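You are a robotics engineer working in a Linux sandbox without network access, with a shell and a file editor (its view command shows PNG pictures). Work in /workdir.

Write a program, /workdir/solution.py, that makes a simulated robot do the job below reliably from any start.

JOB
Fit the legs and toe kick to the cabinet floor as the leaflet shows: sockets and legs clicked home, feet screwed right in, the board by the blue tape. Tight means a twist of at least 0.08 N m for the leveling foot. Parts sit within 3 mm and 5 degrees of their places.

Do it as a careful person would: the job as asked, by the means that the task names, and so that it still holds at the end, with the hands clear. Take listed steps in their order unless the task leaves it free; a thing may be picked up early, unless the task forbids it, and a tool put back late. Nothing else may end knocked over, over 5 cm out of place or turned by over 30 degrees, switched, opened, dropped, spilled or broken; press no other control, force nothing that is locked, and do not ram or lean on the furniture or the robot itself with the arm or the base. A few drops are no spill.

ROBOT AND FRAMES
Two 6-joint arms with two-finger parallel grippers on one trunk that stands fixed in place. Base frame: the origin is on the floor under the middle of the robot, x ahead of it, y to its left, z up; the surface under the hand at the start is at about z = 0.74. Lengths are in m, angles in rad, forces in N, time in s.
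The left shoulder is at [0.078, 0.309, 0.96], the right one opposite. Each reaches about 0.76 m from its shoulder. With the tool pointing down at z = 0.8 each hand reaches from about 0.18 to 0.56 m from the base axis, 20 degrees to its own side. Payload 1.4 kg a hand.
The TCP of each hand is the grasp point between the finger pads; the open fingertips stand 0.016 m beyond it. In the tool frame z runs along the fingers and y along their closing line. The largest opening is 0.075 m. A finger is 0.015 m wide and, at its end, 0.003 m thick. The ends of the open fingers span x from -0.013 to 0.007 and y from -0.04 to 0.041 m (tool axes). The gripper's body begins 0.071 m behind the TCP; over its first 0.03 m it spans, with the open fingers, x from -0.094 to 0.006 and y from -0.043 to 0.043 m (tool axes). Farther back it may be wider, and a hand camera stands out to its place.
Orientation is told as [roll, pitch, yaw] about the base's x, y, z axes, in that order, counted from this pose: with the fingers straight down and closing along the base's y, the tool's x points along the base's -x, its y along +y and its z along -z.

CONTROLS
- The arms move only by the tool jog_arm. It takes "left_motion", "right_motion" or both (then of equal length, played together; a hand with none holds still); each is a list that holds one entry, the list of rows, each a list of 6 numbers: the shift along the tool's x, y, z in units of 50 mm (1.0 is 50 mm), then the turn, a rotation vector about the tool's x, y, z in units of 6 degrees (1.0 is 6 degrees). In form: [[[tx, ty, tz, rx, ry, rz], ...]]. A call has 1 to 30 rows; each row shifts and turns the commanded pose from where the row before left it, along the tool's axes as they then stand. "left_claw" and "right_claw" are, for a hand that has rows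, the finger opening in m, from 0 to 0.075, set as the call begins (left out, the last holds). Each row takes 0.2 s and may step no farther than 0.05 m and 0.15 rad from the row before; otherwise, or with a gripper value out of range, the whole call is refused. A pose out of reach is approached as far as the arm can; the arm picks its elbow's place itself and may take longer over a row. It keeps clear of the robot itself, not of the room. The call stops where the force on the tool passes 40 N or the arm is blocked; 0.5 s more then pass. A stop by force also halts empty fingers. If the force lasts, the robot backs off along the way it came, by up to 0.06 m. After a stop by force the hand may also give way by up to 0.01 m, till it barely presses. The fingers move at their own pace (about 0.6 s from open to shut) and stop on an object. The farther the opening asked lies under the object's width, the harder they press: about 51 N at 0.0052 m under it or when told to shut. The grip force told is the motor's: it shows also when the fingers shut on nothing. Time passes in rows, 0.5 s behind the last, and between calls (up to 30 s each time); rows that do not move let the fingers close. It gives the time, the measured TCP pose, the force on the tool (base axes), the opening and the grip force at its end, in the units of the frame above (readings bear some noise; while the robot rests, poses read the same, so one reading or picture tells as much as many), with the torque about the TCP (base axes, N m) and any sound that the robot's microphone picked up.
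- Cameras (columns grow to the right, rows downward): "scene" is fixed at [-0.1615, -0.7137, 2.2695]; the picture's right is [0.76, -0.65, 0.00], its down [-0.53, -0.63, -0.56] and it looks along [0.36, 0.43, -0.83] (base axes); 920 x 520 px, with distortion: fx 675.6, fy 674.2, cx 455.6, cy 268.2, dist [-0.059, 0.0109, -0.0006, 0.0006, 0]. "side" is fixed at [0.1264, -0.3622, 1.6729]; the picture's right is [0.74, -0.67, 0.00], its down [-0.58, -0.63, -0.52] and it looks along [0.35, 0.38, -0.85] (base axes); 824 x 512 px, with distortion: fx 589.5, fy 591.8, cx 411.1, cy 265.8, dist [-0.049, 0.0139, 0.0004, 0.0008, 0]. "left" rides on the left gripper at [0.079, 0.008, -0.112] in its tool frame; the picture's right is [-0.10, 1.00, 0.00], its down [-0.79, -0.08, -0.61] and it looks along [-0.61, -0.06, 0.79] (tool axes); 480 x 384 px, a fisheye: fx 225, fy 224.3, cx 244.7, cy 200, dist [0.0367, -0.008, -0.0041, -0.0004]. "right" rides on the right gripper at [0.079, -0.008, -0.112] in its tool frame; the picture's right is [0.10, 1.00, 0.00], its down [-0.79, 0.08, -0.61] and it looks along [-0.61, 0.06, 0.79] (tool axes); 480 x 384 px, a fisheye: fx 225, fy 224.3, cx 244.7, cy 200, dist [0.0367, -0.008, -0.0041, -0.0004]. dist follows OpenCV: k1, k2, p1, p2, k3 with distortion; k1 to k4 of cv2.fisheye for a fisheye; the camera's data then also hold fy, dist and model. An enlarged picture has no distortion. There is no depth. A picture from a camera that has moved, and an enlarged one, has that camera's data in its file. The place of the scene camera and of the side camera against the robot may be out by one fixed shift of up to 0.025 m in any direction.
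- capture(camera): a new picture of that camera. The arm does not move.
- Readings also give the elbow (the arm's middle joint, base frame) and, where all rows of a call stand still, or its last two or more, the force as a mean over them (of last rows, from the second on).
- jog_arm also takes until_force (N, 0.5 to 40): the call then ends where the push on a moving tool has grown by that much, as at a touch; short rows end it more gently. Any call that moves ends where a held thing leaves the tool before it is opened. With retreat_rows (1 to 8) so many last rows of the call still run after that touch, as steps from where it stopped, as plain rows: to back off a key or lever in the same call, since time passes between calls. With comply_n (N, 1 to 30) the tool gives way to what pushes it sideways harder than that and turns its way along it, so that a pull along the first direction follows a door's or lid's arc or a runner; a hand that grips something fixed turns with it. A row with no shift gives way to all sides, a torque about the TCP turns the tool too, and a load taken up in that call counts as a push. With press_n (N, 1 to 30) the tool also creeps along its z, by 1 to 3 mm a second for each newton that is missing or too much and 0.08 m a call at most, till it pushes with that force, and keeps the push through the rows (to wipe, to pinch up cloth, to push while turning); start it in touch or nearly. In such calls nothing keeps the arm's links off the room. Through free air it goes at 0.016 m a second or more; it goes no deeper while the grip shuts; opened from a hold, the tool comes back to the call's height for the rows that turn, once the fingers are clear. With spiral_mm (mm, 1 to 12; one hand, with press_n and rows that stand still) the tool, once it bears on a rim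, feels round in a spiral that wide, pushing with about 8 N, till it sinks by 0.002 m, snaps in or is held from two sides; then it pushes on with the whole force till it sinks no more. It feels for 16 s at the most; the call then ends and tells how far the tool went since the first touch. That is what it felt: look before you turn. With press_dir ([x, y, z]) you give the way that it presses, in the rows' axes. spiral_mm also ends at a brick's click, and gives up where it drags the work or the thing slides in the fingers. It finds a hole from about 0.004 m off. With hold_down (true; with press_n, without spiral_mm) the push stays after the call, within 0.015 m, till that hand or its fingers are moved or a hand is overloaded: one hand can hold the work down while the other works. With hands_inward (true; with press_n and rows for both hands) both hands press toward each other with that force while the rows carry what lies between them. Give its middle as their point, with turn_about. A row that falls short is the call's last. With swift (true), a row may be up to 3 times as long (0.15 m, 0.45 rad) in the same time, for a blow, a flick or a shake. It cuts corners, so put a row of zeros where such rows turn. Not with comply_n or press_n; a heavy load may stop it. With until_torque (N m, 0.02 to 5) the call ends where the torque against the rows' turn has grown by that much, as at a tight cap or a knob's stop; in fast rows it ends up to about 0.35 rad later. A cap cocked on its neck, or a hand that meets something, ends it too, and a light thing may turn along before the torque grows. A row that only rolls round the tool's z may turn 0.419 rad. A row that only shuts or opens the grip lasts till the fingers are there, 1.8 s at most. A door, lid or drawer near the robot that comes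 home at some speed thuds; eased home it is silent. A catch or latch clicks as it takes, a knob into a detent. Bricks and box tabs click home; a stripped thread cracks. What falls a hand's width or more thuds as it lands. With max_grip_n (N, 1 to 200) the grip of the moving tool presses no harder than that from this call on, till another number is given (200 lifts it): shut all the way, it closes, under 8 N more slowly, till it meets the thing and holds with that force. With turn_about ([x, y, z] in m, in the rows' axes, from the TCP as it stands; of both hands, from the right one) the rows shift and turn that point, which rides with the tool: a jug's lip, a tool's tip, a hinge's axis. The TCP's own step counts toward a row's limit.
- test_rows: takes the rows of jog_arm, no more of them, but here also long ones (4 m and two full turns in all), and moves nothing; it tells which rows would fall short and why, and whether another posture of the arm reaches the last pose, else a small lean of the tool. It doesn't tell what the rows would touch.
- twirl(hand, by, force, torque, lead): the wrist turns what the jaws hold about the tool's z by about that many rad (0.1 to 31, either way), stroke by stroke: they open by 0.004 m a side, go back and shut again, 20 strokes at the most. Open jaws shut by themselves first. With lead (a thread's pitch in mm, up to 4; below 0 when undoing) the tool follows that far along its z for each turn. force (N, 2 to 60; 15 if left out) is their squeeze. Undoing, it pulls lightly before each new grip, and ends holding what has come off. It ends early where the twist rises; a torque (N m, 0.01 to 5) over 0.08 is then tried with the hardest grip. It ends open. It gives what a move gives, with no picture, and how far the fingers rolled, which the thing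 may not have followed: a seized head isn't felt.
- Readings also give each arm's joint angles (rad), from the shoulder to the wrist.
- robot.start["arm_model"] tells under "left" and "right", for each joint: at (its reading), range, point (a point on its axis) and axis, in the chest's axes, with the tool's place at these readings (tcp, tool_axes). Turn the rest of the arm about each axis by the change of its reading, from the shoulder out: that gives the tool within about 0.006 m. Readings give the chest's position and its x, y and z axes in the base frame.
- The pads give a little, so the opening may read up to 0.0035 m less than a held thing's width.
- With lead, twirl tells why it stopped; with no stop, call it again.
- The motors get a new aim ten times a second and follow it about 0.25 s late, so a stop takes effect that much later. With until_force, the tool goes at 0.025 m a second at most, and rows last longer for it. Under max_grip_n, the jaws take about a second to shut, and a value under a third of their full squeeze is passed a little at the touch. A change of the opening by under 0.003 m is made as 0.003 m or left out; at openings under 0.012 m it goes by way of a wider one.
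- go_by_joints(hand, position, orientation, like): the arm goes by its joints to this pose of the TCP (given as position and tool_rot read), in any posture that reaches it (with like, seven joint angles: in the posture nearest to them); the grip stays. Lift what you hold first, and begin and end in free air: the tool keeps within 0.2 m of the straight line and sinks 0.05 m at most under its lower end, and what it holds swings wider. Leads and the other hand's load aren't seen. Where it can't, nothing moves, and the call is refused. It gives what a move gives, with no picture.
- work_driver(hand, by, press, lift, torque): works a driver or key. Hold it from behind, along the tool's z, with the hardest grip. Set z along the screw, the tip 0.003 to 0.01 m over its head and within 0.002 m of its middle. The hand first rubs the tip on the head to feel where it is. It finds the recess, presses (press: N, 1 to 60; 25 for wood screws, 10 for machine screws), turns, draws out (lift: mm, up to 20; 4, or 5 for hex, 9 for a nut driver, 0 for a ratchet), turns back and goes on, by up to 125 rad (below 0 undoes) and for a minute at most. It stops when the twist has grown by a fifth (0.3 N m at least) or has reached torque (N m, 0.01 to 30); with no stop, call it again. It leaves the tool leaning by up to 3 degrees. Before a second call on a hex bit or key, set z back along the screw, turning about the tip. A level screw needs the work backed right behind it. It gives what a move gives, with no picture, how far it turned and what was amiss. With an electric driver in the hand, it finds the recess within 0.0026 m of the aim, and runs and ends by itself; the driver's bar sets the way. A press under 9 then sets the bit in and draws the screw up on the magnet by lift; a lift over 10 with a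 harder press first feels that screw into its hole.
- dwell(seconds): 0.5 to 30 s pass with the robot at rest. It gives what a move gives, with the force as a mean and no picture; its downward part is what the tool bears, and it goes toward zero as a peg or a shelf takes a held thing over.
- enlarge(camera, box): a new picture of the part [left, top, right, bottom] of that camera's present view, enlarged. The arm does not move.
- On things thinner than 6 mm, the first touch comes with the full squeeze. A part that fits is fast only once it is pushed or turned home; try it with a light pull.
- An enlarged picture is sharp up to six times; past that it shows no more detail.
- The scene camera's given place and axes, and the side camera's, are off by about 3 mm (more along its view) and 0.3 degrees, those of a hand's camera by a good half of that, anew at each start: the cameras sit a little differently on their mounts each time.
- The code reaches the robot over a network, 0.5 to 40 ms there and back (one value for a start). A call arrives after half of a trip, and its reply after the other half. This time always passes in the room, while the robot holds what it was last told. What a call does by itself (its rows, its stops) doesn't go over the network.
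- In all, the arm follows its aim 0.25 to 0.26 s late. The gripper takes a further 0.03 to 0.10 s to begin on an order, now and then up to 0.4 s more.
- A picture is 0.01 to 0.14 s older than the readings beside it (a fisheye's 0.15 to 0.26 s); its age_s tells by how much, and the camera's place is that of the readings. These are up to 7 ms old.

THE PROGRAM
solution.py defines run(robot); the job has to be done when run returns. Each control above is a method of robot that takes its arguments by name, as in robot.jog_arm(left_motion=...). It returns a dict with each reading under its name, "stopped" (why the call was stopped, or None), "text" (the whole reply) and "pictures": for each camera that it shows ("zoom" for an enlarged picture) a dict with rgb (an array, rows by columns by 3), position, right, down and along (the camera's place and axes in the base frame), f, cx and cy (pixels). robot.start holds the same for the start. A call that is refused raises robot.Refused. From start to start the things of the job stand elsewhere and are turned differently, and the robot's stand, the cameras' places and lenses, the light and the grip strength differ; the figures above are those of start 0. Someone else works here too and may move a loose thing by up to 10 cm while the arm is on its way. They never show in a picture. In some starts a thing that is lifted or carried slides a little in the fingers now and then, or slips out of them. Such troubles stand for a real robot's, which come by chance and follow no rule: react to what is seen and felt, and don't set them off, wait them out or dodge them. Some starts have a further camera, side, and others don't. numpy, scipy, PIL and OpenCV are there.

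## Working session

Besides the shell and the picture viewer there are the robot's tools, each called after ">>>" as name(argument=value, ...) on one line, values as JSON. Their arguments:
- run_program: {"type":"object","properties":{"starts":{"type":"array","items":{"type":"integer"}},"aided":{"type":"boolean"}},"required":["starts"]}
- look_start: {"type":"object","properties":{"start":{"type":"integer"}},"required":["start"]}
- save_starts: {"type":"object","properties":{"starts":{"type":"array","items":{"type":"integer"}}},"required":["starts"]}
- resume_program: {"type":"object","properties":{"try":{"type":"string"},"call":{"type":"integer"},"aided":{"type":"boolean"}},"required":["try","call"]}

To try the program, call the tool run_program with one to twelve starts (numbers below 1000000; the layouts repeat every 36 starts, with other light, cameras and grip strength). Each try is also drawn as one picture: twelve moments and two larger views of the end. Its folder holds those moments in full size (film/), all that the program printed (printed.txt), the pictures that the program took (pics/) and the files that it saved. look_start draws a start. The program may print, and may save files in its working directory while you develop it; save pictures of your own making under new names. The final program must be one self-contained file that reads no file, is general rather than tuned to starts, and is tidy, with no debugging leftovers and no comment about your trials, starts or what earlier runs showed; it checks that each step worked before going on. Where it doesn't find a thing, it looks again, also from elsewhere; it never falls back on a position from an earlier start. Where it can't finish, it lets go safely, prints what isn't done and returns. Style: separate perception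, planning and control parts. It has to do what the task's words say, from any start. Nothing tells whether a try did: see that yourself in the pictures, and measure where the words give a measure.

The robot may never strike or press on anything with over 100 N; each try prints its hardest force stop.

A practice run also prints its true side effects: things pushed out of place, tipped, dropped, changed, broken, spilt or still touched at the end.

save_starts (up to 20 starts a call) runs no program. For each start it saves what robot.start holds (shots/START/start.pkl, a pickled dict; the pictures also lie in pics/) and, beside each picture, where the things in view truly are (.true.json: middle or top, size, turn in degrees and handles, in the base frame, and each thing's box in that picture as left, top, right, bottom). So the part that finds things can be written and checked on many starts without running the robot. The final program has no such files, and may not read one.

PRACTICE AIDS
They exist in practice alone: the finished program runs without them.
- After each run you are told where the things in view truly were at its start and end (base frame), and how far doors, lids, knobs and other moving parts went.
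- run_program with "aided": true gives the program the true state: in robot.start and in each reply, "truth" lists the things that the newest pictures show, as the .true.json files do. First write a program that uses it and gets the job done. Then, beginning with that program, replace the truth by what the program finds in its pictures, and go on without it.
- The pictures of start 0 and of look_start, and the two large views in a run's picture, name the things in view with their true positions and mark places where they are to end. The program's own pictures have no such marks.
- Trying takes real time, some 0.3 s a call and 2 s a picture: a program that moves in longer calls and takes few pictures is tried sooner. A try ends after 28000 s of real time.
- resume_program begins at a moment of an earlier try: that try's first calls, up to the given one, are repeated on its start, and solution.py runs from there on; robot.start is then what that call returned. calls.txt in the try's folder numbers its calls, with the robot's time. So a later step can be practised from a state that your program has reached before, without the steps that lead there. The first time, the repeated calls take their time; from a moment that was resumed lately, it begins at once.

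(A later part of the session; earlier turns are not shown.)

```bash
cd /workdir && cat src/b_see.py | sed -n 140,460p
```

```text
        return np.vstack([line((*foot, bottom), (*foot, top), spacing) for foot in feet])[:None if spread > 0.2 else 0]

    def move_to(self, pose):
        """Project the edges anew; flow tells how their pixels follow a twist about the shape's middle."""
        points, rotation = apply(pose, self.points), pose[:3, :3]
        self.pixels = self.view.project(points)
        slope = np.stack([self.view.project(points + 1e-5 * axis) - self.pixels for axis in np.eye(3)], -1) / 1e-5
        tangents = unit(np.einsum("nij,nj->ni", slope, self.tangents @ rotation.T))
        self.normals = tangents[:, ::-1] * [1, -1]
        self.normals *= np.sign(np.einsum("ni,nij,nj->n", self.normals, slope, self.across @ rotation.T))[:, None]
        levers = points - apply(pose, self.shape.middle)
        self.flow = np.concatenate([slope, np.cross(levers[:, None], slope)], -1)
        self.normal_flow = np.einsum("ni,nij->nj", self.normals, self.flow)
        self.scale = self.view.scale(apply(pose, self.shape.middle))

    @cached_property
    def tinted(self):
        return self.view.log @ self.shape.tints.T

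    def contrasts(self, twists):
        """The mean contrast along the border after each twist, taken over a width that suits their spread."""
        used, view = np.flatnonzero(self.border), self.view
        used = used[::1 + len(used) // 160]
        reaches = np.maximum(np.array([1.3, self.shape.spacing * (4.8 if self.shape.flat else 1.6)]) * MM * self.scale, [1.5, 2.0])
        reach = np.clip(0.7 * np.sqrt(np.mean((twists @ self.normal_flow[used].T) ** 2)), *reaches)
        image = np.atleast_3d(cv2.blur(self.tinted, (2 * int(0.7 * reach) + 1,) * 2))
        pixels = self.pixels[used] + (twists @ self.flow[used].reshape(-1, 6).T).reshape(len(twists), -1, 2)
        inner, outer = pixels - reach * self.normals[used], pixels + reach * self.normals[used]
        contrast = np.tanh(1.3 * (sample(image, inner) - sample(image, outer)).max(-1))
        return (contrast * sample(view.open, inner) * sample(view.open, outer)).mean(1)


def outlines_in(looks, shape, pose):
    """A shape's outline in each view that shows enough of it. Looks are views, each with the things that may hide it there."""
    outlines = (Outline(view, shape, pose, others) for view, others in looks.items())
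    return [outline for outline in outlines if np.count_nonzero(outline.border) >= 10]


@dataclass
class Sighting:
    pose: np.ndarray
    covariance: np.ndarray
    match: float  # share of the edges in view, or of the border alone, that the picture bears out
    detail: float  # that share of all those edges
    in_view: float  # share of the edges that nothing hides

    def good(self, match=0.55, in_view=0.25):
        return self.match >= match and self.in_view >= in_view


def doubt(millimetres, degrees, frame=np.eye(4)):
    """Covariance of a twist from its standard deviations along and about a frame's axes."""
    axes = np.kron(np.eye(2), frame[:3, :3])
    sizes = np.r_[np.broadcast_to(millimetres, 3) * MM, np.broadcast_to(degrees, 3) * DEG]
    return axes @ np.diag(sizes ** 2) @ axes.T


def search(looks, shape, pose, covariance, rounds=7, count=500):
    """Coarse pose: draw poses round the guess and close in on those whose border has the most contrast."""
    outlines, random = outlines_in(looks, shape, pose), np.random.default_rng(0)
    information, spread, total, best = inverse(covariance), 2.0 * covariance, np.zeros(6), 0.0
    for _ in range(rounds if outlines else 0):
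        twists = random.standard_normal((count, 6)) @ np.linalg.cholesky(spread).T
        twists[0] = 0
        scores = np.mean([outline.contrasts(twists) for outline in outlines], 0)
        order = np.argsort(0.004 * np.einsum("ni,ij,nj->n", twists + total, information, twists + total) - scores)
        elite = twists[order[:count // 16]]
        step, best = elite[:len(elite) // 3].mean(0), scores[order[0]]
        spread = 1.3 * (elite - step).T @ (elite - step) / len(elite) + 0.04 * spread
        pose, total = moved(pose, step, apply(pose, shape.middle)), total + step
        for outline in outlines:
            outline.move_to(pose)
    return pose, float(best)


def find_edges(outline, reach):
    """Offset along each normal to the best edge within reach, and how clear that edge is."""
    steps = np.arange(-reach - 3, reach + 3.01, 0.5)
    colours = sample(outline.view.rgb, outline.pixels[:, None] + steps[:, None] * outline.normals[:, None]) + 10
    light = colours ** 1.6
    slope = np.linalg.norm(gaussian_filter1d(light, 1.6, axis=1, order=1), axis=2)
    change = gaussian_filter1d(np.log(colours), 1.6, axis=1, order=1) * 5
    contrast = np.where(outline.border[:, None], outline.shape.contrast(-change), 1.2 * np.linalg.norm(change, axis=2))
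    peaks = np.zeros(slope.shape, bool)
    peaks[:, 1:-1] = (slope[:, 1:-1] >= slope[:, :-2]) & (slope[:, 1:-1] > slope[:, 2:])
    merit = peaks * (np.abs(steps) <= reach) * np.clip(contrast, 0, 0.8) * (1 - 0.5 * (steps / reach) ** 2)
    rows, best = np.arange(len(merit)), np.clip(merit.argmax(1), 1, len(steps) - 2)
    before, at, after = (slope[rows, best + k] for k in (-1, 0, 1))
    offsets = steps[best] + 0.25 * np.clip((before - after) / np.minimum(before - 2 * at + after, -1e-6), -1, 1)
    return offsets, np.clip((merit[rows, best] - 0.08) / 0.2, 0, 1)


def refine(looks, shape, pose, guess, covariance):
    """Exact pose: fit the shape's edges to those of the pictures, starting near them."""
    information, centred = inverse(covariance), shift(*shape.middle)

    def edges(outline, width):
        """For each point: its offset from the picture's edge and its flow, both in grains; its clearness, its weight and its kind."""
        grain = max(0.6, shape.grain * outline.scale)
        offsets, clear = find_edges(outline, round(2 * width * grain) + 1)
        trust = clear * np.where(outline.border, 1, 0.6) / (1 + clear.sum() / (40 if shape.flat else 12))  # neighbouring points err alike
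        return offsets / grain, outline.normal_flow / grain, clear, trust, outline.points[:, 2] == 0 if shape.flat else outline.border

    for width in (4.0, 2.5, 1.6, 1.0, 1.0):
        outlines = outlines_in(looks, shape, pose)
        if not outlines:
            return Sighting(guess, covariance, 0.0, 0.0, 0.0)
        offsets, flow, clear, trust, plain = map(np.concatenate, zip(*(edges(outline, width) for outline in outlines)))
        strayed, twist = twist_between(guess @ centred, pose @ centred), np.zeros(6)
        for _ in range(4):
            weights = trust / (1 + ((offsets - flow @ twist) / width) ** 2) ** 2
            normal = flow.T @ (flow * weights[:, None]) + information
            twist = np.linalg.solve(normal, flow.T @ (weights * offsets) - information @ strayed)
        pose = moved(pose, twist, apply(pose, shape.middle))
    hits, expected = (np.abs(offsets - flow @ twist) < 1.6) & (clear > 0.4), sum(outline.expected for outline in outlines)
    return Sighting(pose, inverse(normal), max(hits[plain].sum() / max(plain.sum(), 1), hits.mean()), hits.mean(), len(hits) / expected)


def locate(looks, shape, guess, covariance):
    """Where a thing is that should be near the guess."""
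    starts = [search(looks, shape, guess, covariance)[0], guess]
    sightings = [refine(looks, shape, starts[0], guess, covariance)]
    if sightings[0].detail < 0.97 if shape.flat else sightings[0].match < 0.85:
        starts[0] = search(looks, shape, guess, 2 * covariance, rounds=9, count=1200)[0]
        sightings += [refine(looks, shape, start, guess, covariance) for start in starts]
    return max(sightings, key=lambda sighting: (sighting.match + sighting.detail) * min(sighting.in_view, 0.5) ** 0.3)


def locate_board(looks, guess, covariance):
    """Like locate; but since some of the board's long edges fit in many places, a middling fit is tried anew from round about."""
    best, random = locate(looks, BOARD, guess, covariance), np.random.default_rng(0)
    for twist in random.multivariate_normal(np.zeros(6), 2 * covariance, 6):
        if best.match < 0.85:
            start = search(looks, BOARD, moved(guess, twist, apply(guess, BOARD.middle)), covariance, rounds=9)[0]
            other = refine(looks, BOARD, start, guess, covariance)
            best = other if other.match > best.match + 0.05 else best
    return best


def carried(lever):
    """The matrix that takes a twist about one point to the same twist about a point that lies the lever away."""
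    matrix = np.eye(6)
    matrix[:3, 3:] = np.cross(np.eye(3), lever).T
    return matrix


def pivot_doubt(lever, millimetres, degrees, frame=np.eye(4)):
    """Covariance of a thing's twist when it may shift, and turn about a pivot from which it lies the lever away."""
    return carried(lever) @ doubt(millimetres, degrees, frame) @ carried(lever).T


def camera_doubt(view, point, millimetres, degrees):
    """Covariance of a thing's seeming twist about a point, when the camera's own pose is in doubt."""
    return pivot_doubt(point - view.eye, millimetres, degrees)


def from_above(view, image, xs, ys, height):
    """The image laid out on a level grid, and the mask of the cells that the view shows."""
    pixels = view.project(np.stack(np.broadcast_arrays(xs[None], ys[:, None], height), -1))
    return sample(image, pixels), sample(view.open, pixels)


def guess_panel(view, count=4):
    """The likeliest poses of a bright oblong with a blue strip on it."""
    cell = 6 * MM
    xs, ys = np.arange(-0.05, 0.95, cell), np.arange(-0.6, 0.8, cell)
    log, shown = from_above(view, view.log, xs, ys, PANEL_Z)
    bright, blue = log[..., 2], log[..., 2] - log[..., 0]
    bright = np.tanh(3 * (bright - np.percentile(bright[shown > 0], 95) + 0.4)) * shown
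    blue = np.tanh(3 * np.maximum(blue - np.median(blue[bright > 0.5]) - 0.2, 0)) * shown
    grid = np.stack(np.meshgrid(*[np.arange(-48, 49) * cell] * 2, [0.0]), -1)[:, :, 0]
    found = []
    for yaw in np.arange(0, 360, 4) * DEG:
        x, y, _ = np.moveaxis(apply(turn("z", -yaw), grid), -1, 0) / MM
        outside = np.maximum(np.abs(x) - 205, np.abs(y) - 135)
        strip = (np.abs(x) < 100) & (np.abs(y - 86) < 16)
        inner, outer = (outside < 0) & (outside > -36), (outside > 0) & (outside < 36)
        score = (cv2.filter2D(bright.astype(np.float32), -1, (inner / inner.sum() - outer / outer.sum()).astype(np.float32))
                 + cv2.filter2D(blue.astype(np.float32), -1, (strip / strip.sum()).astype(np.float32)))
        row, column = np.unravel_index(score.argmax(), score.shape)
        found.append((score.max(), shift(xs[column], ys[row], PANEL_Z) @ turn("z", yaw)))
    return [pose for _, pose in sorted(found, key=lambda item: -item[0])[:3 * count:3]]


def blobs(view, shape, middle, span, known):
    """Places within span of the middle where something of a shape's colour stands out, the clearest first."""
    cell, height = 4 * MM, TABLE_Z + 22 * MM
    xs, ys = (np.arange(centre - span, centre + span, cell) for centre in middle[:2])
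    cells = np.stack(np.broadcast_arrays(xs[None], ys[:, None], height), -1).reshape(-1, 3)
    tinted, weight = from_above(view, view.log @ shape.tints.mean(0), xs, ys, height)
    for thing in known:
        weight *= np.isinf(view.meets(cells, thing, 4 * MM)).reshape(weight.shape)

    def mean(size):
        return cv2.GaussianBlur(tinted * weight, (0, 0), size / cell) / (cv2.GaussianBlur(weight, (0, 0), size / cell) + 0.05)

    response = (mean(13 * MM) - mean(45 * MM)) * cv2.GaussianBlur(weight, (0, 0), 8 * MM / cell)
    rows, columns = np.nonzero((response > 0.2) & (response == cv2.dilate(response, np.ones((9, 9)))))
    order = np.argsort(-response[rows, columns])
    return [np.array([xs[column], ys[row], height]) for row, column in zip(rows[order], columns[order])]


def identify(view, shapes, spot, support, others, least=0.62):
    """Which of the shapes rests near the spot, and how; None if none of them matches that well."""
    found, aim_doubt = [], camera_doubt(view, spot, 3, 0.6)
    for shape, rest in [(shape, rest) for shape in shapes for rest in shape.rests]:
        tilt = lean_of(rest)
        count = 1 if shape.round and abs(np.sin(tilt)) < 0.1 else 8
        guesses = [shape.resting(spot, support, rest, k * (1 if shape is LEG else 2) * np.pi / count) for k in range(count)]
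        trials = [(*search({view: others}, shape, guess, aim_doubt + doubt((spread, spread, 1), (1.5, 1.5, 18)), count=300 + 600 // count), guess)
                  for guess in guesses for spread in ((12, 4) if count == 1 else (12,))]
        for pose, score, guess in sorted(trials, key=lambda trial: -trial[1])[:2]:
            if score > 0.3:
                guess = moved(guess, twist_between(guess, pose) * [1, 1, 0, 0, 0, 1])
                sighting = refine({view: others}, shape, pose, guess, aim_doubt + doubt((6, 6, 1), (2, 2, 10)))
                likely = 0.15 * (tilt == 0 and shape.round) - 0.1 * (tilt > 3)
                if sighting.match > 0.5 and has_colour(view, shape, sighting.pose, others):
                    found.append((sighting.match + 0.5 * sighting.detail + likely, sighting, shape))
    _, sighting, shape = max(found, key=lambda item: item[0], default=(0, None, None))
    return Thing(shape, sighting.pose, shape is not LEG) if found and sighting.good(max(least, 1.42 - sighting.in_view), 0.55) else None


def identify_askew(view, shapes, spot, support, others):
    """The like for a part that leans on something, in any attitude at all."""
    found, aim_doubt = [], camera_doubt(view, spot, 3, 0.6)
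    for shape in shapes:
        guesses = [shape.resting(spot, support, turn("y", tilt * DEG) @ turn("z", spin * DEG), yaw * DEG)
                   for tilt in range(15, 180, 30) for yaw in np.linspace(0, 360, 3 + int(9 * np.sin(tilt * DEG)), endpoint=False)
                   for spin in range(0, 360, 360 if shape.round else 45)]
        trials = [search({view: others}, shape, guess, aim_doubt + doubt((10, 10, 3), 12), count=250) for guess in guesses]
        for pose, _ in sorted(trials, key=lambda trial: -trial[1])[:12]:
            sighting = locate({view: others}, shape, pose, doubt(4, 8))
            if sighting.good(0.75, 0.6) and has_colour(view, shape, sighting.pose, others):
                found.append((sighting.match + sighting.detail, Thing(shape, sighting.pose, shape is not LEG)))
    return max(found, key=lambda item: item[0], default=(0, None))[1]


def has_colour(view, shape, pose, others):
    """Whether the inside of a shape's outline has that shape's colour, nearly all the way round."""
    outline = Outline(view, shape, pose, others)
    if np.count_nonzero(outline.border) < 10:
        return False
    pixels, across = outline.pixels[outline.border], outline.normals[outline.border] * 2 * MM * view.scale(place_of(pose))
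    change = sample(view.log, pixels - across) - sample(view.log, pixels + across)
    least, usual = np.percentile(shape.contrast(change), [25, 50])
    brighter, on_wood = np.median(change.mean(1)), np.median(change[:, 2] - change[:, 0]) > 0.15
    if shape is FOOT:
        return least > (0.45 if on_wood else 0.25) and usual < 3 and (-0.3 if on_wood else -0.75) < brighter < 0.6
    return least > 0.28 and usual > 0.45 and (shape is CLIP or brighter < -0.22)


def tell_ends(view, leg, others):
    """Settle which way round a leg is, if the view shows whether one of its ends is open."""
    upper = apply(inverse(leg.pose), view.eye)[2] > 40 * MM
    end = (leg.pose if upper else leg.pose @ LEG_FLIPPED) @ shift(0, 0, 80 * MM)
    bore = apply(end, np.vstack([circle(radius, 0, 12)[:, :3] for radius in (3, 6, 8.5)]))
    rim = apply(end, circle(13.3, 0, 24)[:, :3])
    if unit(view.eye - place_of(end)) @ end[:3, 2] > 0.25 and view.shows(np.vstack([bore, rim]), others).mean() > 0.9:
        grey = view.log.mean(2)
        depth = np.median(sample(grey, view.project(rim))) - np.percentile(sample(grey, view.project(bore)), 30)
        if depth > 0.3 or abs(depth) < 0.12:
            leg.pose = leg.pose if upper == (depth > 0.3) else leg.pose @ LEG_FLIPPED
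            leg.ends_known = True


def find_channel(view, home, others):
    """The pose of a fitted clip that may be turned any way from its home; None if its channel is hidden."""
    others, trials = [*others, Thing(CLIP_RING, home)], []
    for guess in home @ turn("z", np.arange(0, 360, 20) * DEG):
        unsure = pivot_doubt(guess[:3, :3] @ CLIP_CHANNEL.middle, 1.0, (0.3, 0.3, 8))
        pose, score = search({view: others}, CLIP_CHANNEL, guess, unsure, rounds=5, count=160)
        trials.append(((score - 0.3) * np.count_nonzero(Outline(view, CLIP_CHANNEL, pose, others).border), pose, unsure))
    _, pose, unsure = max(trials, key=lambda trial: trial[0])
    sighting = refine({view: others}, CLIP_CHANNEL, pose, pose, unsure)
    return home @ turn("z", yaw_of(inverse(home) @ sighting.pose)) if sighting.good(0.45, 0.3) else None


def calibrate(panel_pose, looks):
    """Fit the arms' errors and the panel's pose to (view, sighting of the panel) pairs; returns that pose."""
    linkages = list(dict.fromkeys(view.linkage for view, _ in looks))
    seen = []
    for view, sighting in looks:
        lever = carried(place_of(sighting.pose) - place_of(view.linkage.true_pose(view.joints)))
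        play = lever @ view.linkage.jacobian(view.joints) * 0.15 * DEG
        weight = inverse(np.linalg.cholesky(sighting.covariance + play @ play.T + doubt(0.5, 0.05)))
        seen.append((view, inverse(view.pose) @ sighting.pose, weight))

    def panel_at(values):
        return shift(values[0], values[1], 0) @ level(panel_pose, PANEL_Z) @ turn("z", values[2])

    def misses(values):
        for linkage, errors in zip(linkages, values[3:].reshape(len(linkages), -1)):
            linkage.errors = errors * Linkage.ERROR_SIZE
        usual = [place_of(linkage.true_pose(Linkage.USUAL) - linkage.forward(Linkage.USUAL)) / (5 * MM) for linkage in linkages]
        return np.concatenate([values[3:]] + usual + [
            weight @ twist_between(panel_at(values), view.linkage.camera_pose(view.joints, view.mount) @ local)
            for view, local, weight in seen])

    start = np.concatenate([np.zeros(3)] + [linkage.errors / Linkage.ERROR_SIZE for linkage in linkages])
    best = least_squares(misses, start, loss="cauchy", f_scale=3.0, x_scale="jac", max_nfev=25).x
    misses(best)
    for (view, sighting), (_, local, _) in zip(looks, seen):
        view.update_pose()
        sighting.pose = view.pose @ local
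    return panel_at(best)


def find_rack(panel, sockets):
    """The pose of the strip in which the sockets stand: along the line that most of them are on, beside the panel."""
    spots = [apply(inverse(panel.pose), thing.middle)[:2] for thing in sockets if lean_of(thing.pose) < 0.1]
    best = 0, None
    for first, second in itertools.permutations([spot for spot in spots if abs(spot[0]) < 0.3], 2):
        along = unit(second - first)
        votes = sum(abs((spot - first) @ [along[1], -along[0]]) < 4 * MM for spot in spots)
        if along[1] > np.cos(9 * DEG) and votes > best[0]:
            middle = first + along * (25 * MM - first[1])
            best = votes, level(panel.pose @ shift(*middle) @ turn("z", -np.arcsin(along[0])), TABLE_Z)
    return best[1]
```

```bash
cd /workdir && cat src/a_base.py | sed -n 1,480p
```

```text
"""Fit four sockets, two clips, four legs, four feet and the toe kick board to a cabinet floor.

The file has five parts: geometry and models, perception, planning, control, and the job itself.
Lengths are in metres and angles in radians; a pose is a 4 x 4 matrix in the base frame.
"""
import itertools
from contextlib import contextmanager, suppress
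from dataclasses import dataclass
from functools import cached_property

import cv2
import numpy as np
from scipy.ndimage import gaussian_filter1d
from scipy.optimize import least_squares
from scipy.spatial.transform import Rotation

# ======================================================================================
# Geometry and models
# ======================================================================================

MM = 0.001
DEG = np.pi / 180
UP = np.array([0.0, 0.0, 1.0])
TABLE_Z = 0.74
PANEL_Z = 0.758


class Setback(Exception):
    """A step did not work out; it may be tried again."""


def unit(vectors):
    return vectors / (np.linalg.norm(vectors, axis=-1, keepdims=True) + 1e-12)


def wrap(angle):
    return (angle + np.pi) % (2 * np.pi) - np.pi


def shift(x=0.0, y=0.0, z=0.0):
    """Translation, or a stack of them."""
    offset = np.stack(np.broadcast_arrays(x, y, z), -1)
    poses = np.tile(np.eye(4), offset.shape[:-1] + (1, 1))
    poses[..., :3, 3] = offset
    return poses


def turn(axis, angle):
    """Rotation about the axis 'x', 'y' or 'z', or a stack of them."""
    i, j = {"x": (1, 2), "y": (2, 0), "z": (0, 1)}[axis]
    poses = np.tile(np.eye(4), np.shape(angle) + (1, 1))
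    poses[..., i, i] = poses[..., j, j] = np.cos(angle)
    poses[..., j, i] = np.sin(angle)
    poses[..., i, j] = -np.sin(angle)
    return poses


FINGERS_DOWN = turn("y", np.pi)
inverse = np.linalg.inv


def apply(pose, points):
    return points @ np.swapaxes(pose[..., :3, :3], -1, -2) + (pose[:3, 3] if pose.ndim == 2 else pose[..., None, :3, 3])


def place_of(pose):
    return pose[..., :3, 3]


def yaw_of(pose):
    return np.arctan2(pose[1, 0], pose[0, 0])


def rotation_vector(matrix):
    return Rotation.from_matrix(matrix[..., :3, :3]).as_rotvec()


def moved(pose, twist, pivot=None):
    """The pose turned by twist[3:] about the pivot (its own origin if none) and shifted by twist[:3]."""
    pivot = place_of(pose) if pivot is None else pivot
    motion = np.eye(4)
    motion[:3, :3] = Rotation.from_rotvec(twist[3:]).as_matrix()
    motion[:3, 3] = pivot + twist[:3] - motion[:3, :3] @ pivot
    return motion @ pose


def twist_between(start, end):
    """The twist for which moved(start, twist) is end."""
    return np.concatenate([place_of(end) - place_of(start), rotation_vector(end @ inverse(start))], -1)


def between(start, end, length, angle):
    """Evenly spaced poses after the start and up to the end, no farther apart than the length and the angle."""
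    twist = twist_between(start, end)
    count = 1 + int(max(np.linalg.norm(twist[:3]) / length, np.linalg.norm(twist[3:]) / angle))
    return [moved(start, twist * (k + 1) / count) for k in range(count)]


def turn_between(start, end):
    """The shortest rotation vector that takes one direction to another."""
    axis = np.cross(start, end)
    return unit(axis) * np.arctan2(np.linalg.norm(axis), start @ end)


def lean_of(pose, other=np.eye(4)):
    """The angle between the z axes of two poses."""
    return np.arccos(np.clip(pose[:3, 2] @ other[:3, 2], -1, 1))


def level(pose, height):
    """The upright pose with the same place and heading, at the given height."""
    return shift(pose[0, 3], pose[1, 3], height) @ turn("z", yaw_of(pose))


class Solid:
    """A box, or the upright cylinder that fits into it; given in millimetres."""

    def __init__(self, x, y, z, round_=False):
        low, high = np.array([x, y, z], float).T * MM
        self.middle, self.half, self.round = (low + high) / 2, (high - low) / 2, round_

    def distance(self, points):
        """Signed distance of points from the surface."""
        over = np.abs(points - self.middle)
        if self.round:
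            over = [np.hypot(over[..., 0], over[..., 1]) - self.half[0], over[..., 2] - self.half[2]]
        else:
            over = [over[..., i] - self.half[i] for i in range(3)]
        return np.sqrt(sum(np.maximum(o, 0) ** 2 for o in over)) + np.minimum(np.maximum.reduce(over), 0)

    def entry(self, eye, rays, shrink):
        """Multiple of each ray at which it enters the solid; infinite where it misses."""
        eye, half = eye - self.middle, self.half - shrink
        rays = np.where(np.abs(rays) < 1e-9, 1e-9, rays)
        near, far = (-np.sign(rays) * half - eye) / rays, (np.sign(rays) * half - eye) / rays
        if self.round:
            square, along = (rays[:, :2] ** 2).sum(1), rays[:, :2] @ eye[:2]
            root = along ** 2 - square * (eye[:2] @ eye[:2] - half[0] ** 2)
            reach = np.sign(root) * np.sqrt(np.abs(root))
            near[:, 0], far[:, 0] = (-along - reach) / square, (-along + reach) / square
        near, far = near.max(1), far.min(1)
        return np.where((near < far) & (far > 0), near, np.inf)

    def corners(self):
        if self.round:
            ring = circle(self.half[0] / MM, 0, 24)[:, :3]
            return np.vstack([ring - self.half * UP, ring + self.half * UP]) + self.middle
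        return self.middle + self.half * np.array(list(itertools.product((-1, 1), repeat=3)))

    def edges(self, spacing):
        """Points along the sharp edges, each with its tangent."""
        if self.round:
            radius = self.half[0] / MM
            return np.vstack([circle(radius, (self.middle[2] + side * self.half[2]) / MM, int(6.3 * radius / spacing))
                              for side in (-1, 1)])
        return np.vstack([line(a / MM, b / MM, spacing) for a, b in itertools.combinations(self.corners(), 2)
                          if np.count_nonzero(a - b) == 1 and np.linalg.norm(a - b) > 8 * MM])


def cylinder(radius, bottom, top):
    return Solid((-radius, radius), (-radius, radius), (bottom, top), round_=True)


def circle(radius, height, count, middle=(0, 0)):
    """Rows of point and tangent, anticlockwise round a level circle given in millimetres."""
    angle = (np.arange(count) + 0.5) * 2 * np.pi / count
    cos, sin = np.cos(angle), np.sin(angle)
    points = np.c_[middle[0] + radius * cos, middle[1] + radius * sin, np.full(count, height)]
    return np.c_[points * MM, -sin, cos, np.zeros(count)]


def line(start, end, spacing):
    """Rows of point and tangent along a straight edge given in millimetres."""
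    start, span = np.array(start, float), np.subtract(end, start)
    count = max(2, int(np.linalg.norm(span) / spacing))
    points = start + (np.arange(count)[:, None] + 0.5) / count * span
    return np.c_[points * MM, np.tile(unit(span), (count, 1))]


def rectangle(x, y, spacing, z=0):
    corners = [(x[0], y[0], z), (x[1], y[0], z), (x[1], y[1], z), (x[0], y[1], z)]
    return np.vstack([line(corners[i - 1], corners[i], spacing) for i in range(4)])


def reverse(edges):
    return edges * [1, 1, 1, -1, -1, -1]


class Shape:
    """A kind of thing: its solids, the edges that a camera sees on it and how it may come to rest.

    Each tint weighs the logarithms of red, green and blue so that the thing stands out from some
    background. A flat shape is seen by its marks alone, which have the thing on their left.
    Besides upright, it may rest in the attitudes that a tilt and a spin before it give, in degrees.
    The grain is how closely its edges can be expected to fit a picture, in millimetres.
    """

    def __init__(self, name, solids, tints=(0, 0, 0), marks=(), spacing=3.0, flat=False, rests=(), grain=0.35):
        self.name, self.solids, self.flat, self.grain = name, solids, flat, grain * MM
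        self.tints, self.spacing = np.array(tints, np.float32, ndmin=2), spacing
        self.rests = [turn("y", tilt * DEG) @ turn("z", spin * DEG) for tilt, spin in [(0, 0), *rests]]
        self.edges = np.vstack(list(marks) + ([] if flat else [solid.edges(spacing) for solid in solids]))
        self.corners = np.vstack([solid.corners() for solid in solids])
        self.middle = (self.corners.min(0) + self.corners.max(0)) / 2
        self.radius = np.linalg.norm(self.corners - self.middle, axis=1).max()
        self.round = all(solid.round for solid in solids)
        if solids[0].round:
            self.middle = self.middle * UP

    def distance(self, points):
        return np.minimum.reduce([solid.distance(points) for solid in self.solids])

    def entry(self, eye, rays, shrink=0.0):
        return np.minimum.reduce([solid.entry(eye, rays, shrink) for solid in self.solids])

    def contrast(self, change):
        """How well a change of the colours' logarithms suits a step from the background onto this shape."""
        return (change @ self.tints.T).max(-1)

    def resting(self, spot, support, rest, yaw=0.0):
        """The pose in which it rests in that attitude on a level support, with its middle over the spot."""
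        pose = turn("z", yaw) @ rest
        return shift(*(spot[:2] - apply(pose, self.middle)[:2]), support - apply(pose, self.corners)[:, 2].min()) @ pose


# Holes in the panel's frame: x along its length, y toward the blue tape, z up from its top face.
HOLES = {"left tape-side": (-155, 78), "right tape-side": (155, 78), "left plain": (-155, -78), "right plain": (155, -78)}
CLIP_HOLES = [name for name, (_, y) in HOLES.items() if y > 0]
DARK = [(-0.4, -0.4, -0.4), (-1.2, -0.3, 0.7)]

PANEL = Shape("cabinet floor", [Solid((-205, 205), (-135, 135), (-18, 0))], [(0.6, 0, 1.4), (-2, 0, 2)], flat=True, marks=[
    *[rectangle((-205, 205), (-135, 135), 5, z) for z in (0, -18)], reverse(rectangle((-100, 100), (75, 99), 5)),
    *[reverse(circle(7.4, 0, 14, hole)) for hole in HOLES.values()]])
SOCKET = Shape("socket", [cylinder(21, 18, 42.8), cylinder(27, 13.8, 18), cylinder(7, 0.7, 13.8)], DARK,
               [circle(16.4, 42.4, 30)], rests=[(32, 0), (103, 0), (180, 0)])
LEG = Shape("leg", [cylinder(16, 0.8, 79.2)], DARK, [circle(11.3, 79.2, 24)], rests=[(90, 0)])  # its upper end is the open one
LEG_FLIPPED = shift(0, 0, 80 * MM) @ turn("x", np.pi)
FOOT = Shape("foot", [cylinder(25.3, 25, 37.8), cylinder(10.9, 0.8, 25)], [(-3, 0, 3), (-3, -1.5, 3)],
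             [circle(15.7, 38, 30)], rests=[(60, 0), (180, 0)])
CLIP = Shape("clip", [cylinder(25.5, 0, 18)] + [Solid((-12, 12), y, (0, top)) for y, top in [
    ((27.2, 48.5), 4), ((27.2, 31.2), 24), ((44.5, 48.5), 24), ((27.2, 28), 30.2), ((47.7, 48.5), 30.2)]],
    (4, -4, 0), [circle(21.5, 18, 40)], rests=[(90, -17), (90, -163), (167, 90), (90, -90)])
CLIP_RING, CLIP_CHANNEL = Shape("ring", CLIP.solids[:1], CLIP.tints), Shape("channel", CLIP.solids[1:], CLIP.tints)
BOARD = Shape("board", [Solid((-205, 205), (-6, 6), (0, 88))], (6, -9.6, 3.6), spacing=6, grain=0.7, marks=[
    line((x, *start), (x, *end), spacing) for x in (-205, 205) for start, end, spacing in [
        ((-6, 0), (-6, 88), 5), ((6, 0), (6, 88), 5), ((-6, 0), (6, 0), 1.2), ((-6, 88), (6, 88), 1.2)]])
LEAFLET = Shape("leaflet", [Solid((-215, 215), (-25, 305), (-110, 6))], (0.6, 0, 1.4), [rectangle((-210, 210), (0, 297), 6)], 6, flat=True)
LEAFLET_LEAN = shift(0, 0, 18 * MM) @ turn("x", 61 * DEG)
RACK = Shape("rack", [Solid((-19, 19), (-175, 175), (0, 15))], spacing=99)
ROBOT_BEAM = Shape("robot", [Solid((-100, 155), (-420, 420), (770, 865)), Solid((-100, 40), (-60, 60), (770, 1600))], spacing=999)

# Height of each part's origin over the panel when it is home, and how deep it goes into what takes it.
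HOME_HEIGHT = {SOCKET: -13 * MM, CLIP: 5 * MM, LEG: 5 * MM, FOOT: 61 * MM, BOARD: 9 * MM}
DEPTH = {SOCKET: 13 * MM, CLIP: 25 * MM, LEG: 25 * MM, FOOT: 24 * MM, BOARD: 27 * MM}
PLACES = {SOCKET: list(HOLES), CLIP: CLIP_HOLES, LEG: list(HOLES), FOOT: list(HOLES), BOARD: [None]}  # in the leaflet's order
CLICKING = (SOCKET, LEG)
RECEIVER = {CLIP: SOCKET, LEG: SOCKET, FOOT: LEG}
TIPS = {BOARD: np.array([(-0.155, 0, 0), (0.155, 0, 0)])}  # the points that go in first, where that is not the origin
RACK_SPAN = 536 * MM  # between the two strips in which sockets and feet are laid out
CHANNEL = 37.8 * MM  # from the middle of a clip's ring to the middle of its channel
CLIP_LEAD = 3 * DEG  # a clip is set this far anticlockwise of its home, since tightening the foot takes it along
THREAD_LENGTH, THREAD_PITCH = 9 * MM, 3 * MM
FOOT_WIDTH, FOOT_GRIP = 50.5 * MM, 31.5 * MM  # of the rim by which a foot is turned, and its height on the foot


@dataclass(eq=False)
class Thing:
    shape: Shape
    pose: np.ndarray
    ends_known: bool = True  # false for a leg that may lie the other way round

    @property
    def middle(self):
        return apply(self.pose, self.shape.middle)

    def sunk_into(self, home):
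        """Whether it stands in that home, if not all the way down."""
        x, y, z = place_of(inverse(home) @ self.pose)
        return np.hypot(x, y) < 6 * MM and z < DEPTH[self.shape] - 3 * MM and lean_of(self.pose, home) < 7 * DEG


class World:
    """What the robot believes to be where."""

    def __init__(self):
        self.panel = None
        self.panel_origin = None  # where it lay at first
        self.loose = []
        self.fitted = {}  # (shape, hole) -> Thing; the board has no hole
        self.last_seen = None  # where a part that has gone astray was last seen
        self.turned = dict.fromkeys(HOLES, 0.0)  # how far each foot has been turned
        self.tight = set()  # the holes whose feet are tight
        self.screwed = set()  # those at which, besides, any clip stands right
        self.fixtures = [Thing(ROBOT_BEAM, np.eye(4))]
        self.ground = TABLE_Z + 0.09  # the hands stay over this height until the table has been looked over

    def things(self, without=()):
        every = self.fixtures + self.loose + list(self.fitted.values()) + ([self.panel] if self.panel else [])
        return [thing for thing in every if thing not in without]

    @contextmanager
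    def hands_over(self, height):
        """Keep the hands that far over the table, on which things may stand unknown."""
        ground, self.ground = self.ground, max(self.ground, TABLE_Z + height)
        try:
            yield
        finally:
            self.ground = ground

    def lose(self, thing):
        """Strike a thing off, to be looked for again."""
        self.loose = [other for other in self.loose if other is not thing]
        self.last_seen = thing.middle

    def unfit(self, shape, hole):
        """Note that a part is not home, though it should still be at its place."""
        self.loose.append(self.fitted.pop((shape, hole)))

    def at_hand(self, shape):
        return [thing for thing in self.loose if thing.shape is shape]

    def missing(self, shape):
        """How many parts of a shape are not accounted for."""
        return len(PLACES[shape]) - sum(thing.shape is shape for thing in self.things())

    def home(self, shape, hole):
        """The pose in which a part is to end."""
        x, y = np.array(HOLES[hole]) * MM if hole else (0.0, HOLES[CLIP_HOLES[0]][1] * MM + CHANNEL)
        return self.panel.pose @ shift(x, y, HOME_HEIGHT[shape])

    def move_panel(self, pose):
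        for thing in self.fitted.values():
            thing.pose = pose @ inverse(self.panel.pose) @ thing.pose
        self.panel.pose = pose

    def support(self, spot):
        """Height of the surface under a spot."""
        local = apply(inverse(level(self.panel.pose, PANEL_Z)), np.r_[spot[:2], PANEL_Z])
        return PANEL_Z if PANEL.distance(local) < 1e-6 else TABLE_Z


# The hand in its tool frame, in millimetres: a finger's outline as x, z and thickness, and the body.
FINGER = np.array([(-6, 16, 3), (7, 16, 3), (7, -10, 8), (-28, -10, 8), (-50, -35, 19), (7, -50, 26), (-70, -47, 26),
                   (-95, -55, 26), (-95, -72, 26), (7, -72, 26)]) * MM
HAND_BODY = Solid((-95, 9), (-50, 50), (-125, -66))
FINGER_BALLS = np.array([(-4.5, 14.5, 1.5), (5.5, 14.5, 1.5), (4.5, 5, 2.5), (-12, 5, 2.5), (3.5, -7, 3.5), (-21, -7, 3.5),
                         (1, -20, 6), (-14, -20, 6), (-29, -20, 6), (-3, -36, 10), (-21, -36, 10), (-38, -36, 10),
                         (-5, -55, 12), (-27, -55, 12), (-50, -55, 12), (-70, -58, 11), (-87, -62, 8)]) * MM
BODY_BALLS = np.array([(x, y, -78, 14) for x in (-6, -31, -56, -81) for y in (-31, 0, 31)] + [
    (-44, 0, -110, 34), (-44, 0, -140, 34), (-44, 0, -170, 42), (-84, 0, -101, 16), (10, 0, -126, 12), (35, 0, -126, 12),
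    (60, 0, -126, 12), (88, 4, -123, 16), (88, -4, -123, 16)]) * MM
HAND = Shape("hand", [HAND_BODY, Solid((-40, 9), (-18, 18), (-66, 16)), Solid((-85, 105), (-30, 30), (-170, -100))], spacing=99)
LINK = Shape("link", [Solid((-42, 42), (-42, 42), (-42, 42))], spacing=99)
WIDEST = 0.075
FINGERTIP = np.array([0, 0, 16]) * MM
SHUT_TIPS = np.array(list(itertools.product((-6, 7), (-3, 3), (16,)))) * MM


def hand_balls(opening):
    """Rows of x, y, z and radius that fill out the hand."""
    x, z, radius = FINGER_BALLS.T
    return np.vstack([np.c_[x, side * (opening / 2 + radius), z, radius] for side in (-1, 1)] + [BODY_BALLS])


class Linkage:
    """An arm's geometry, and how its true joints and camera differ from those that are read."""

    SHOULDER_Z, SHOULDER_OUT, UPPER, LOWER, BEND, WRIST = 0.96, 0.02, 0.264, 0.25224, 0.24017, 0.0741
    TOOL = np.array([0.0439, 0.0, 0.1663])
    LOW = np.array([-2.583, -1.536, BEND + 0.12, -1.536, 0.035, -2.059])
    HIGH = np.array([3.019, 2.059, 2.97, 1.536, 3.107, 2.059])
    FOLD = np.array([0, -0.49, 1, -0.51, 0, 0])  # bends the elbow so that the hand draws straight in
    # Radians by which each joint gives under a newton metre: in its motor, and in its link, where no reading shows it.
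    MOTOR_GIVE = 1 / np.array([400, 350, 350, 13, 13, 13])
    MOST_GIVE = 0.33  # the robot takes a wrist that gives more than this for blocked
    LINK_GIVE = np.array([1, 1, 1, 0, 0, 0]) / 1000
    # Expected size of the errors: joint zeros, sag of two joints, a shift of the whole, the camera's mount.
    ERROR_SIZE = np.r_[np.array([0.7, 0.8, 0.8, 4, 3, 3.5, 0.6, 0.6]) * DEG, np.array([25, 15, 12, 1.7, 1.7, 1.7]) * MM, [0.17 * DEG] * 3]
    USUAL = np.array([0.3, 0.6, 1.75, 0.8, np.pi / 2, 0.3])  # in such a posture they nearly cancel at the fingers

    def __init__(self, side):
        self.sense = {"left": -1, "right": 1}[side]
        self.base = np.array([0.06, -0.3 * self.sense, self.SHOULDER_Z])
        self.errors = np.zeros(len(self.ERROR_SIZE))

    def joint_places(self, joints):
        """Elbow, wrist, and the joint that carries the hand."""
        yaw, upper, elbow, wrist = np.moveaxis(joints, -1, 0)[:4]
        slope = np.stack([upper, upper + elbow - self.BEND, upper + elbow + wrist], -1)
        lengths = np.array([self.UPPER, self.LOWER, self.WRIST])
        out, up = self.SHOULDER_OUT + np.cumsum(lengths * np.sin(slope), -1), np.cumsum(lengths * np.cos(slope), -1)
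        yaw = self.sense * yaw[..., None]
        return self.base + np.stack([out * np.cos(yaw), out * np.sin(yaw), up], -1)

    def forward(self, joints):
        yaw, upper, elbow, wrist, swing, roll = np.moveaxis(joints, -1, 0)
        pose = (turn("z", self.sense * yaw) @ turn("y", upper + elbow + wrist - np.pi)
                @ turn("x", self.sense * (np.pi / 2 - swing)) @ turn("z", -self.sense * roll) @ FINGERS_DOWN)
        pose[..., :3, 3] = self.joint_places(joints)[..., 2, :] + pose[..., :3, :3] @ self.TOOL
        return pose

    def backward(self, pose):
        """Joint angles for a tool pose; past its reach the elbow's angle goes below its range."""
        centre = place_of(pose) - pose[..., :3, :3] @ self.TOOL - self.base
        yaw = np.arctan2(centre[..., 1], centre[..., 0])
        local = turn("z", -yaw) @ pose @ FINGERS_DOWN
        slope = np.arctan2(local[..., 0, 2], local[..., 2, 2]) + np.pi
        out = np.hypot(centre[..., 0], centre[..., 1]) - self.SHOULDER_OUT - self.WRIST * np.sin(slope)
        up = centre[..., 2] - self.WRIST * np.cos(slope)
        cosine = (out ** 2 + up ** 2 - self.UPPER ** 2 - self.LOWER ** 2) / (2 * self.UPPER * self.LOWER)
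        bend = np.arccos(np.clip(cosine, -1, 1)) - np.maximum(cosine - 1, 0)
        upper = np.arctan2(out, up) - np.arctan2(self.LOWER * np.sin(bend), self.UPPER + self.LOWER * np.cos(bend))
        swing = np.pi / 2 + self.sense * np.arcsin(np.clip(local[..., 1, 2], -1, 1))
        roll = -self.sense * np.arctan2(local[..., 1, 0], local[..., 1, 1])
        return np.stack([self.sense * yaw, upper, bend + self.BEND, slope - upper - bend - self.BEND, swing, roll], -1)

    def jacobian(self, joints):
        """Columns of the tool's twist for a unit turn of each joint."""
        return twist_between(self.forward(joints), self.forward(joints + 1e-5 * np.eye(6))).T / 1e-5

    def within_reach(self, pose):
        """The pose, or else the nearest one that the joints' ranges allow."""
        joints = self.backward(pose)
        if self.slack(joints) > 0:
            return pose
        low = self.low(joints)
        fit = least_squares(lambda angles: twist_between(self.forward(angles), pose) * [1, 1, 1, 0.2, 0.2, 0.2],
                            np.clip(joints, low + 0.01, self.HIGH - 0.01), bounds=(low, self.HIGH), max_nfev=20)
        return self.forward(fit.x)

    def torques(self, joints, push, point):
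        """The joints' torques with which the hand pushes so at a point of its tool frame."""
        poses = self.true_pose(joints[..., None, :] + 1e-5 * np.eye(7, 6))
        places = place_of(poses) + np.einsum("...jab,...b->...ja", poses[..., :3, :3], point)
        return (places[..., :6, :] - places[..., 6:, :]) @ push / 1e-5

    def room(self, joints, senses):
        """How far each joint's aim may lead in that sense."""
        return np.minimum(np.where(senses > 0, self.HIGH - joints, joints - self.LOW) - 0.01, self.MOST_GIVE)

    def joint_error(self, joints):
        error = np.zeros(joints.shape) + self.errors[:6]
        forearm = np.sin(joints[..., 1] + joints[..., 2] - self.BEND)
        error[..., 1] += self.errors[6] * (np.sin(joints[..., 1]) + 0.6 * forearm)
        error[..., 2] += self.errors[7] * forearm
        return error

    def straightest(self, joints):
        """The elbow's bend at which the arm reaches farthest: the greater its errors that way, the sooner it falls short."""
        outward = unit(self.joint_places(joints)[..., 1, :] - self.base)
        return np.sqrt(np.abs(outward @ self.errors[8:11]) / 0.135)[..., None]

    def true_pose(self, joints):
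        """Where the tool is when the joints read so."""
        bend = joints[..., 2:3] - self.BEND
        fold = np.sqrt(bend ** 2 + self.straightest(joints) ** 4 / (bend ** 2 + 0.05)) - np.abs(bend)
        return shift(*self.errors[8:11]) @ self.forward(joints + self.joint_error(joints) + fold * self.FOLD)

    def read_joints(self, pose):
        """What the joints read when the tool is truly there."""
        joints = self.backward(shift(*-self.errors[8:11]) @ pose)
        joints = joints - self.joint_error(joints)
        folded = joints[..., 2:3] - self.BEND
        half = (np.maximum(folded, 0) ** 2 + 0.05) / 2
        bend = np.sqrt(np.maximum(half + np.sqrt(np.maximum(half ** 2 - self.straightest(joints) ** 4, 0)) - 0.05, 0))
        return joints + np.minimum(bend - folded, 0) * self.FOLD

    def camera_pose(self, joints, mount):
        return self.true_pose(joints) @ moved(mount, self.errors[11:])

    def low(self, joints):
        """The lower ends of the joints' useful ranges near that posture."""
        return np.maximum(self.LOW, np.where(self.FOLD == 1, self.BEND + self.straightest(joints), -np.inf))

    def slack(self, joints):
        """How far the nearest joint is from the end of its range."""
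        return np.minimum(joints - self.low(joints), self.HIGH - joints).min(-1)
```

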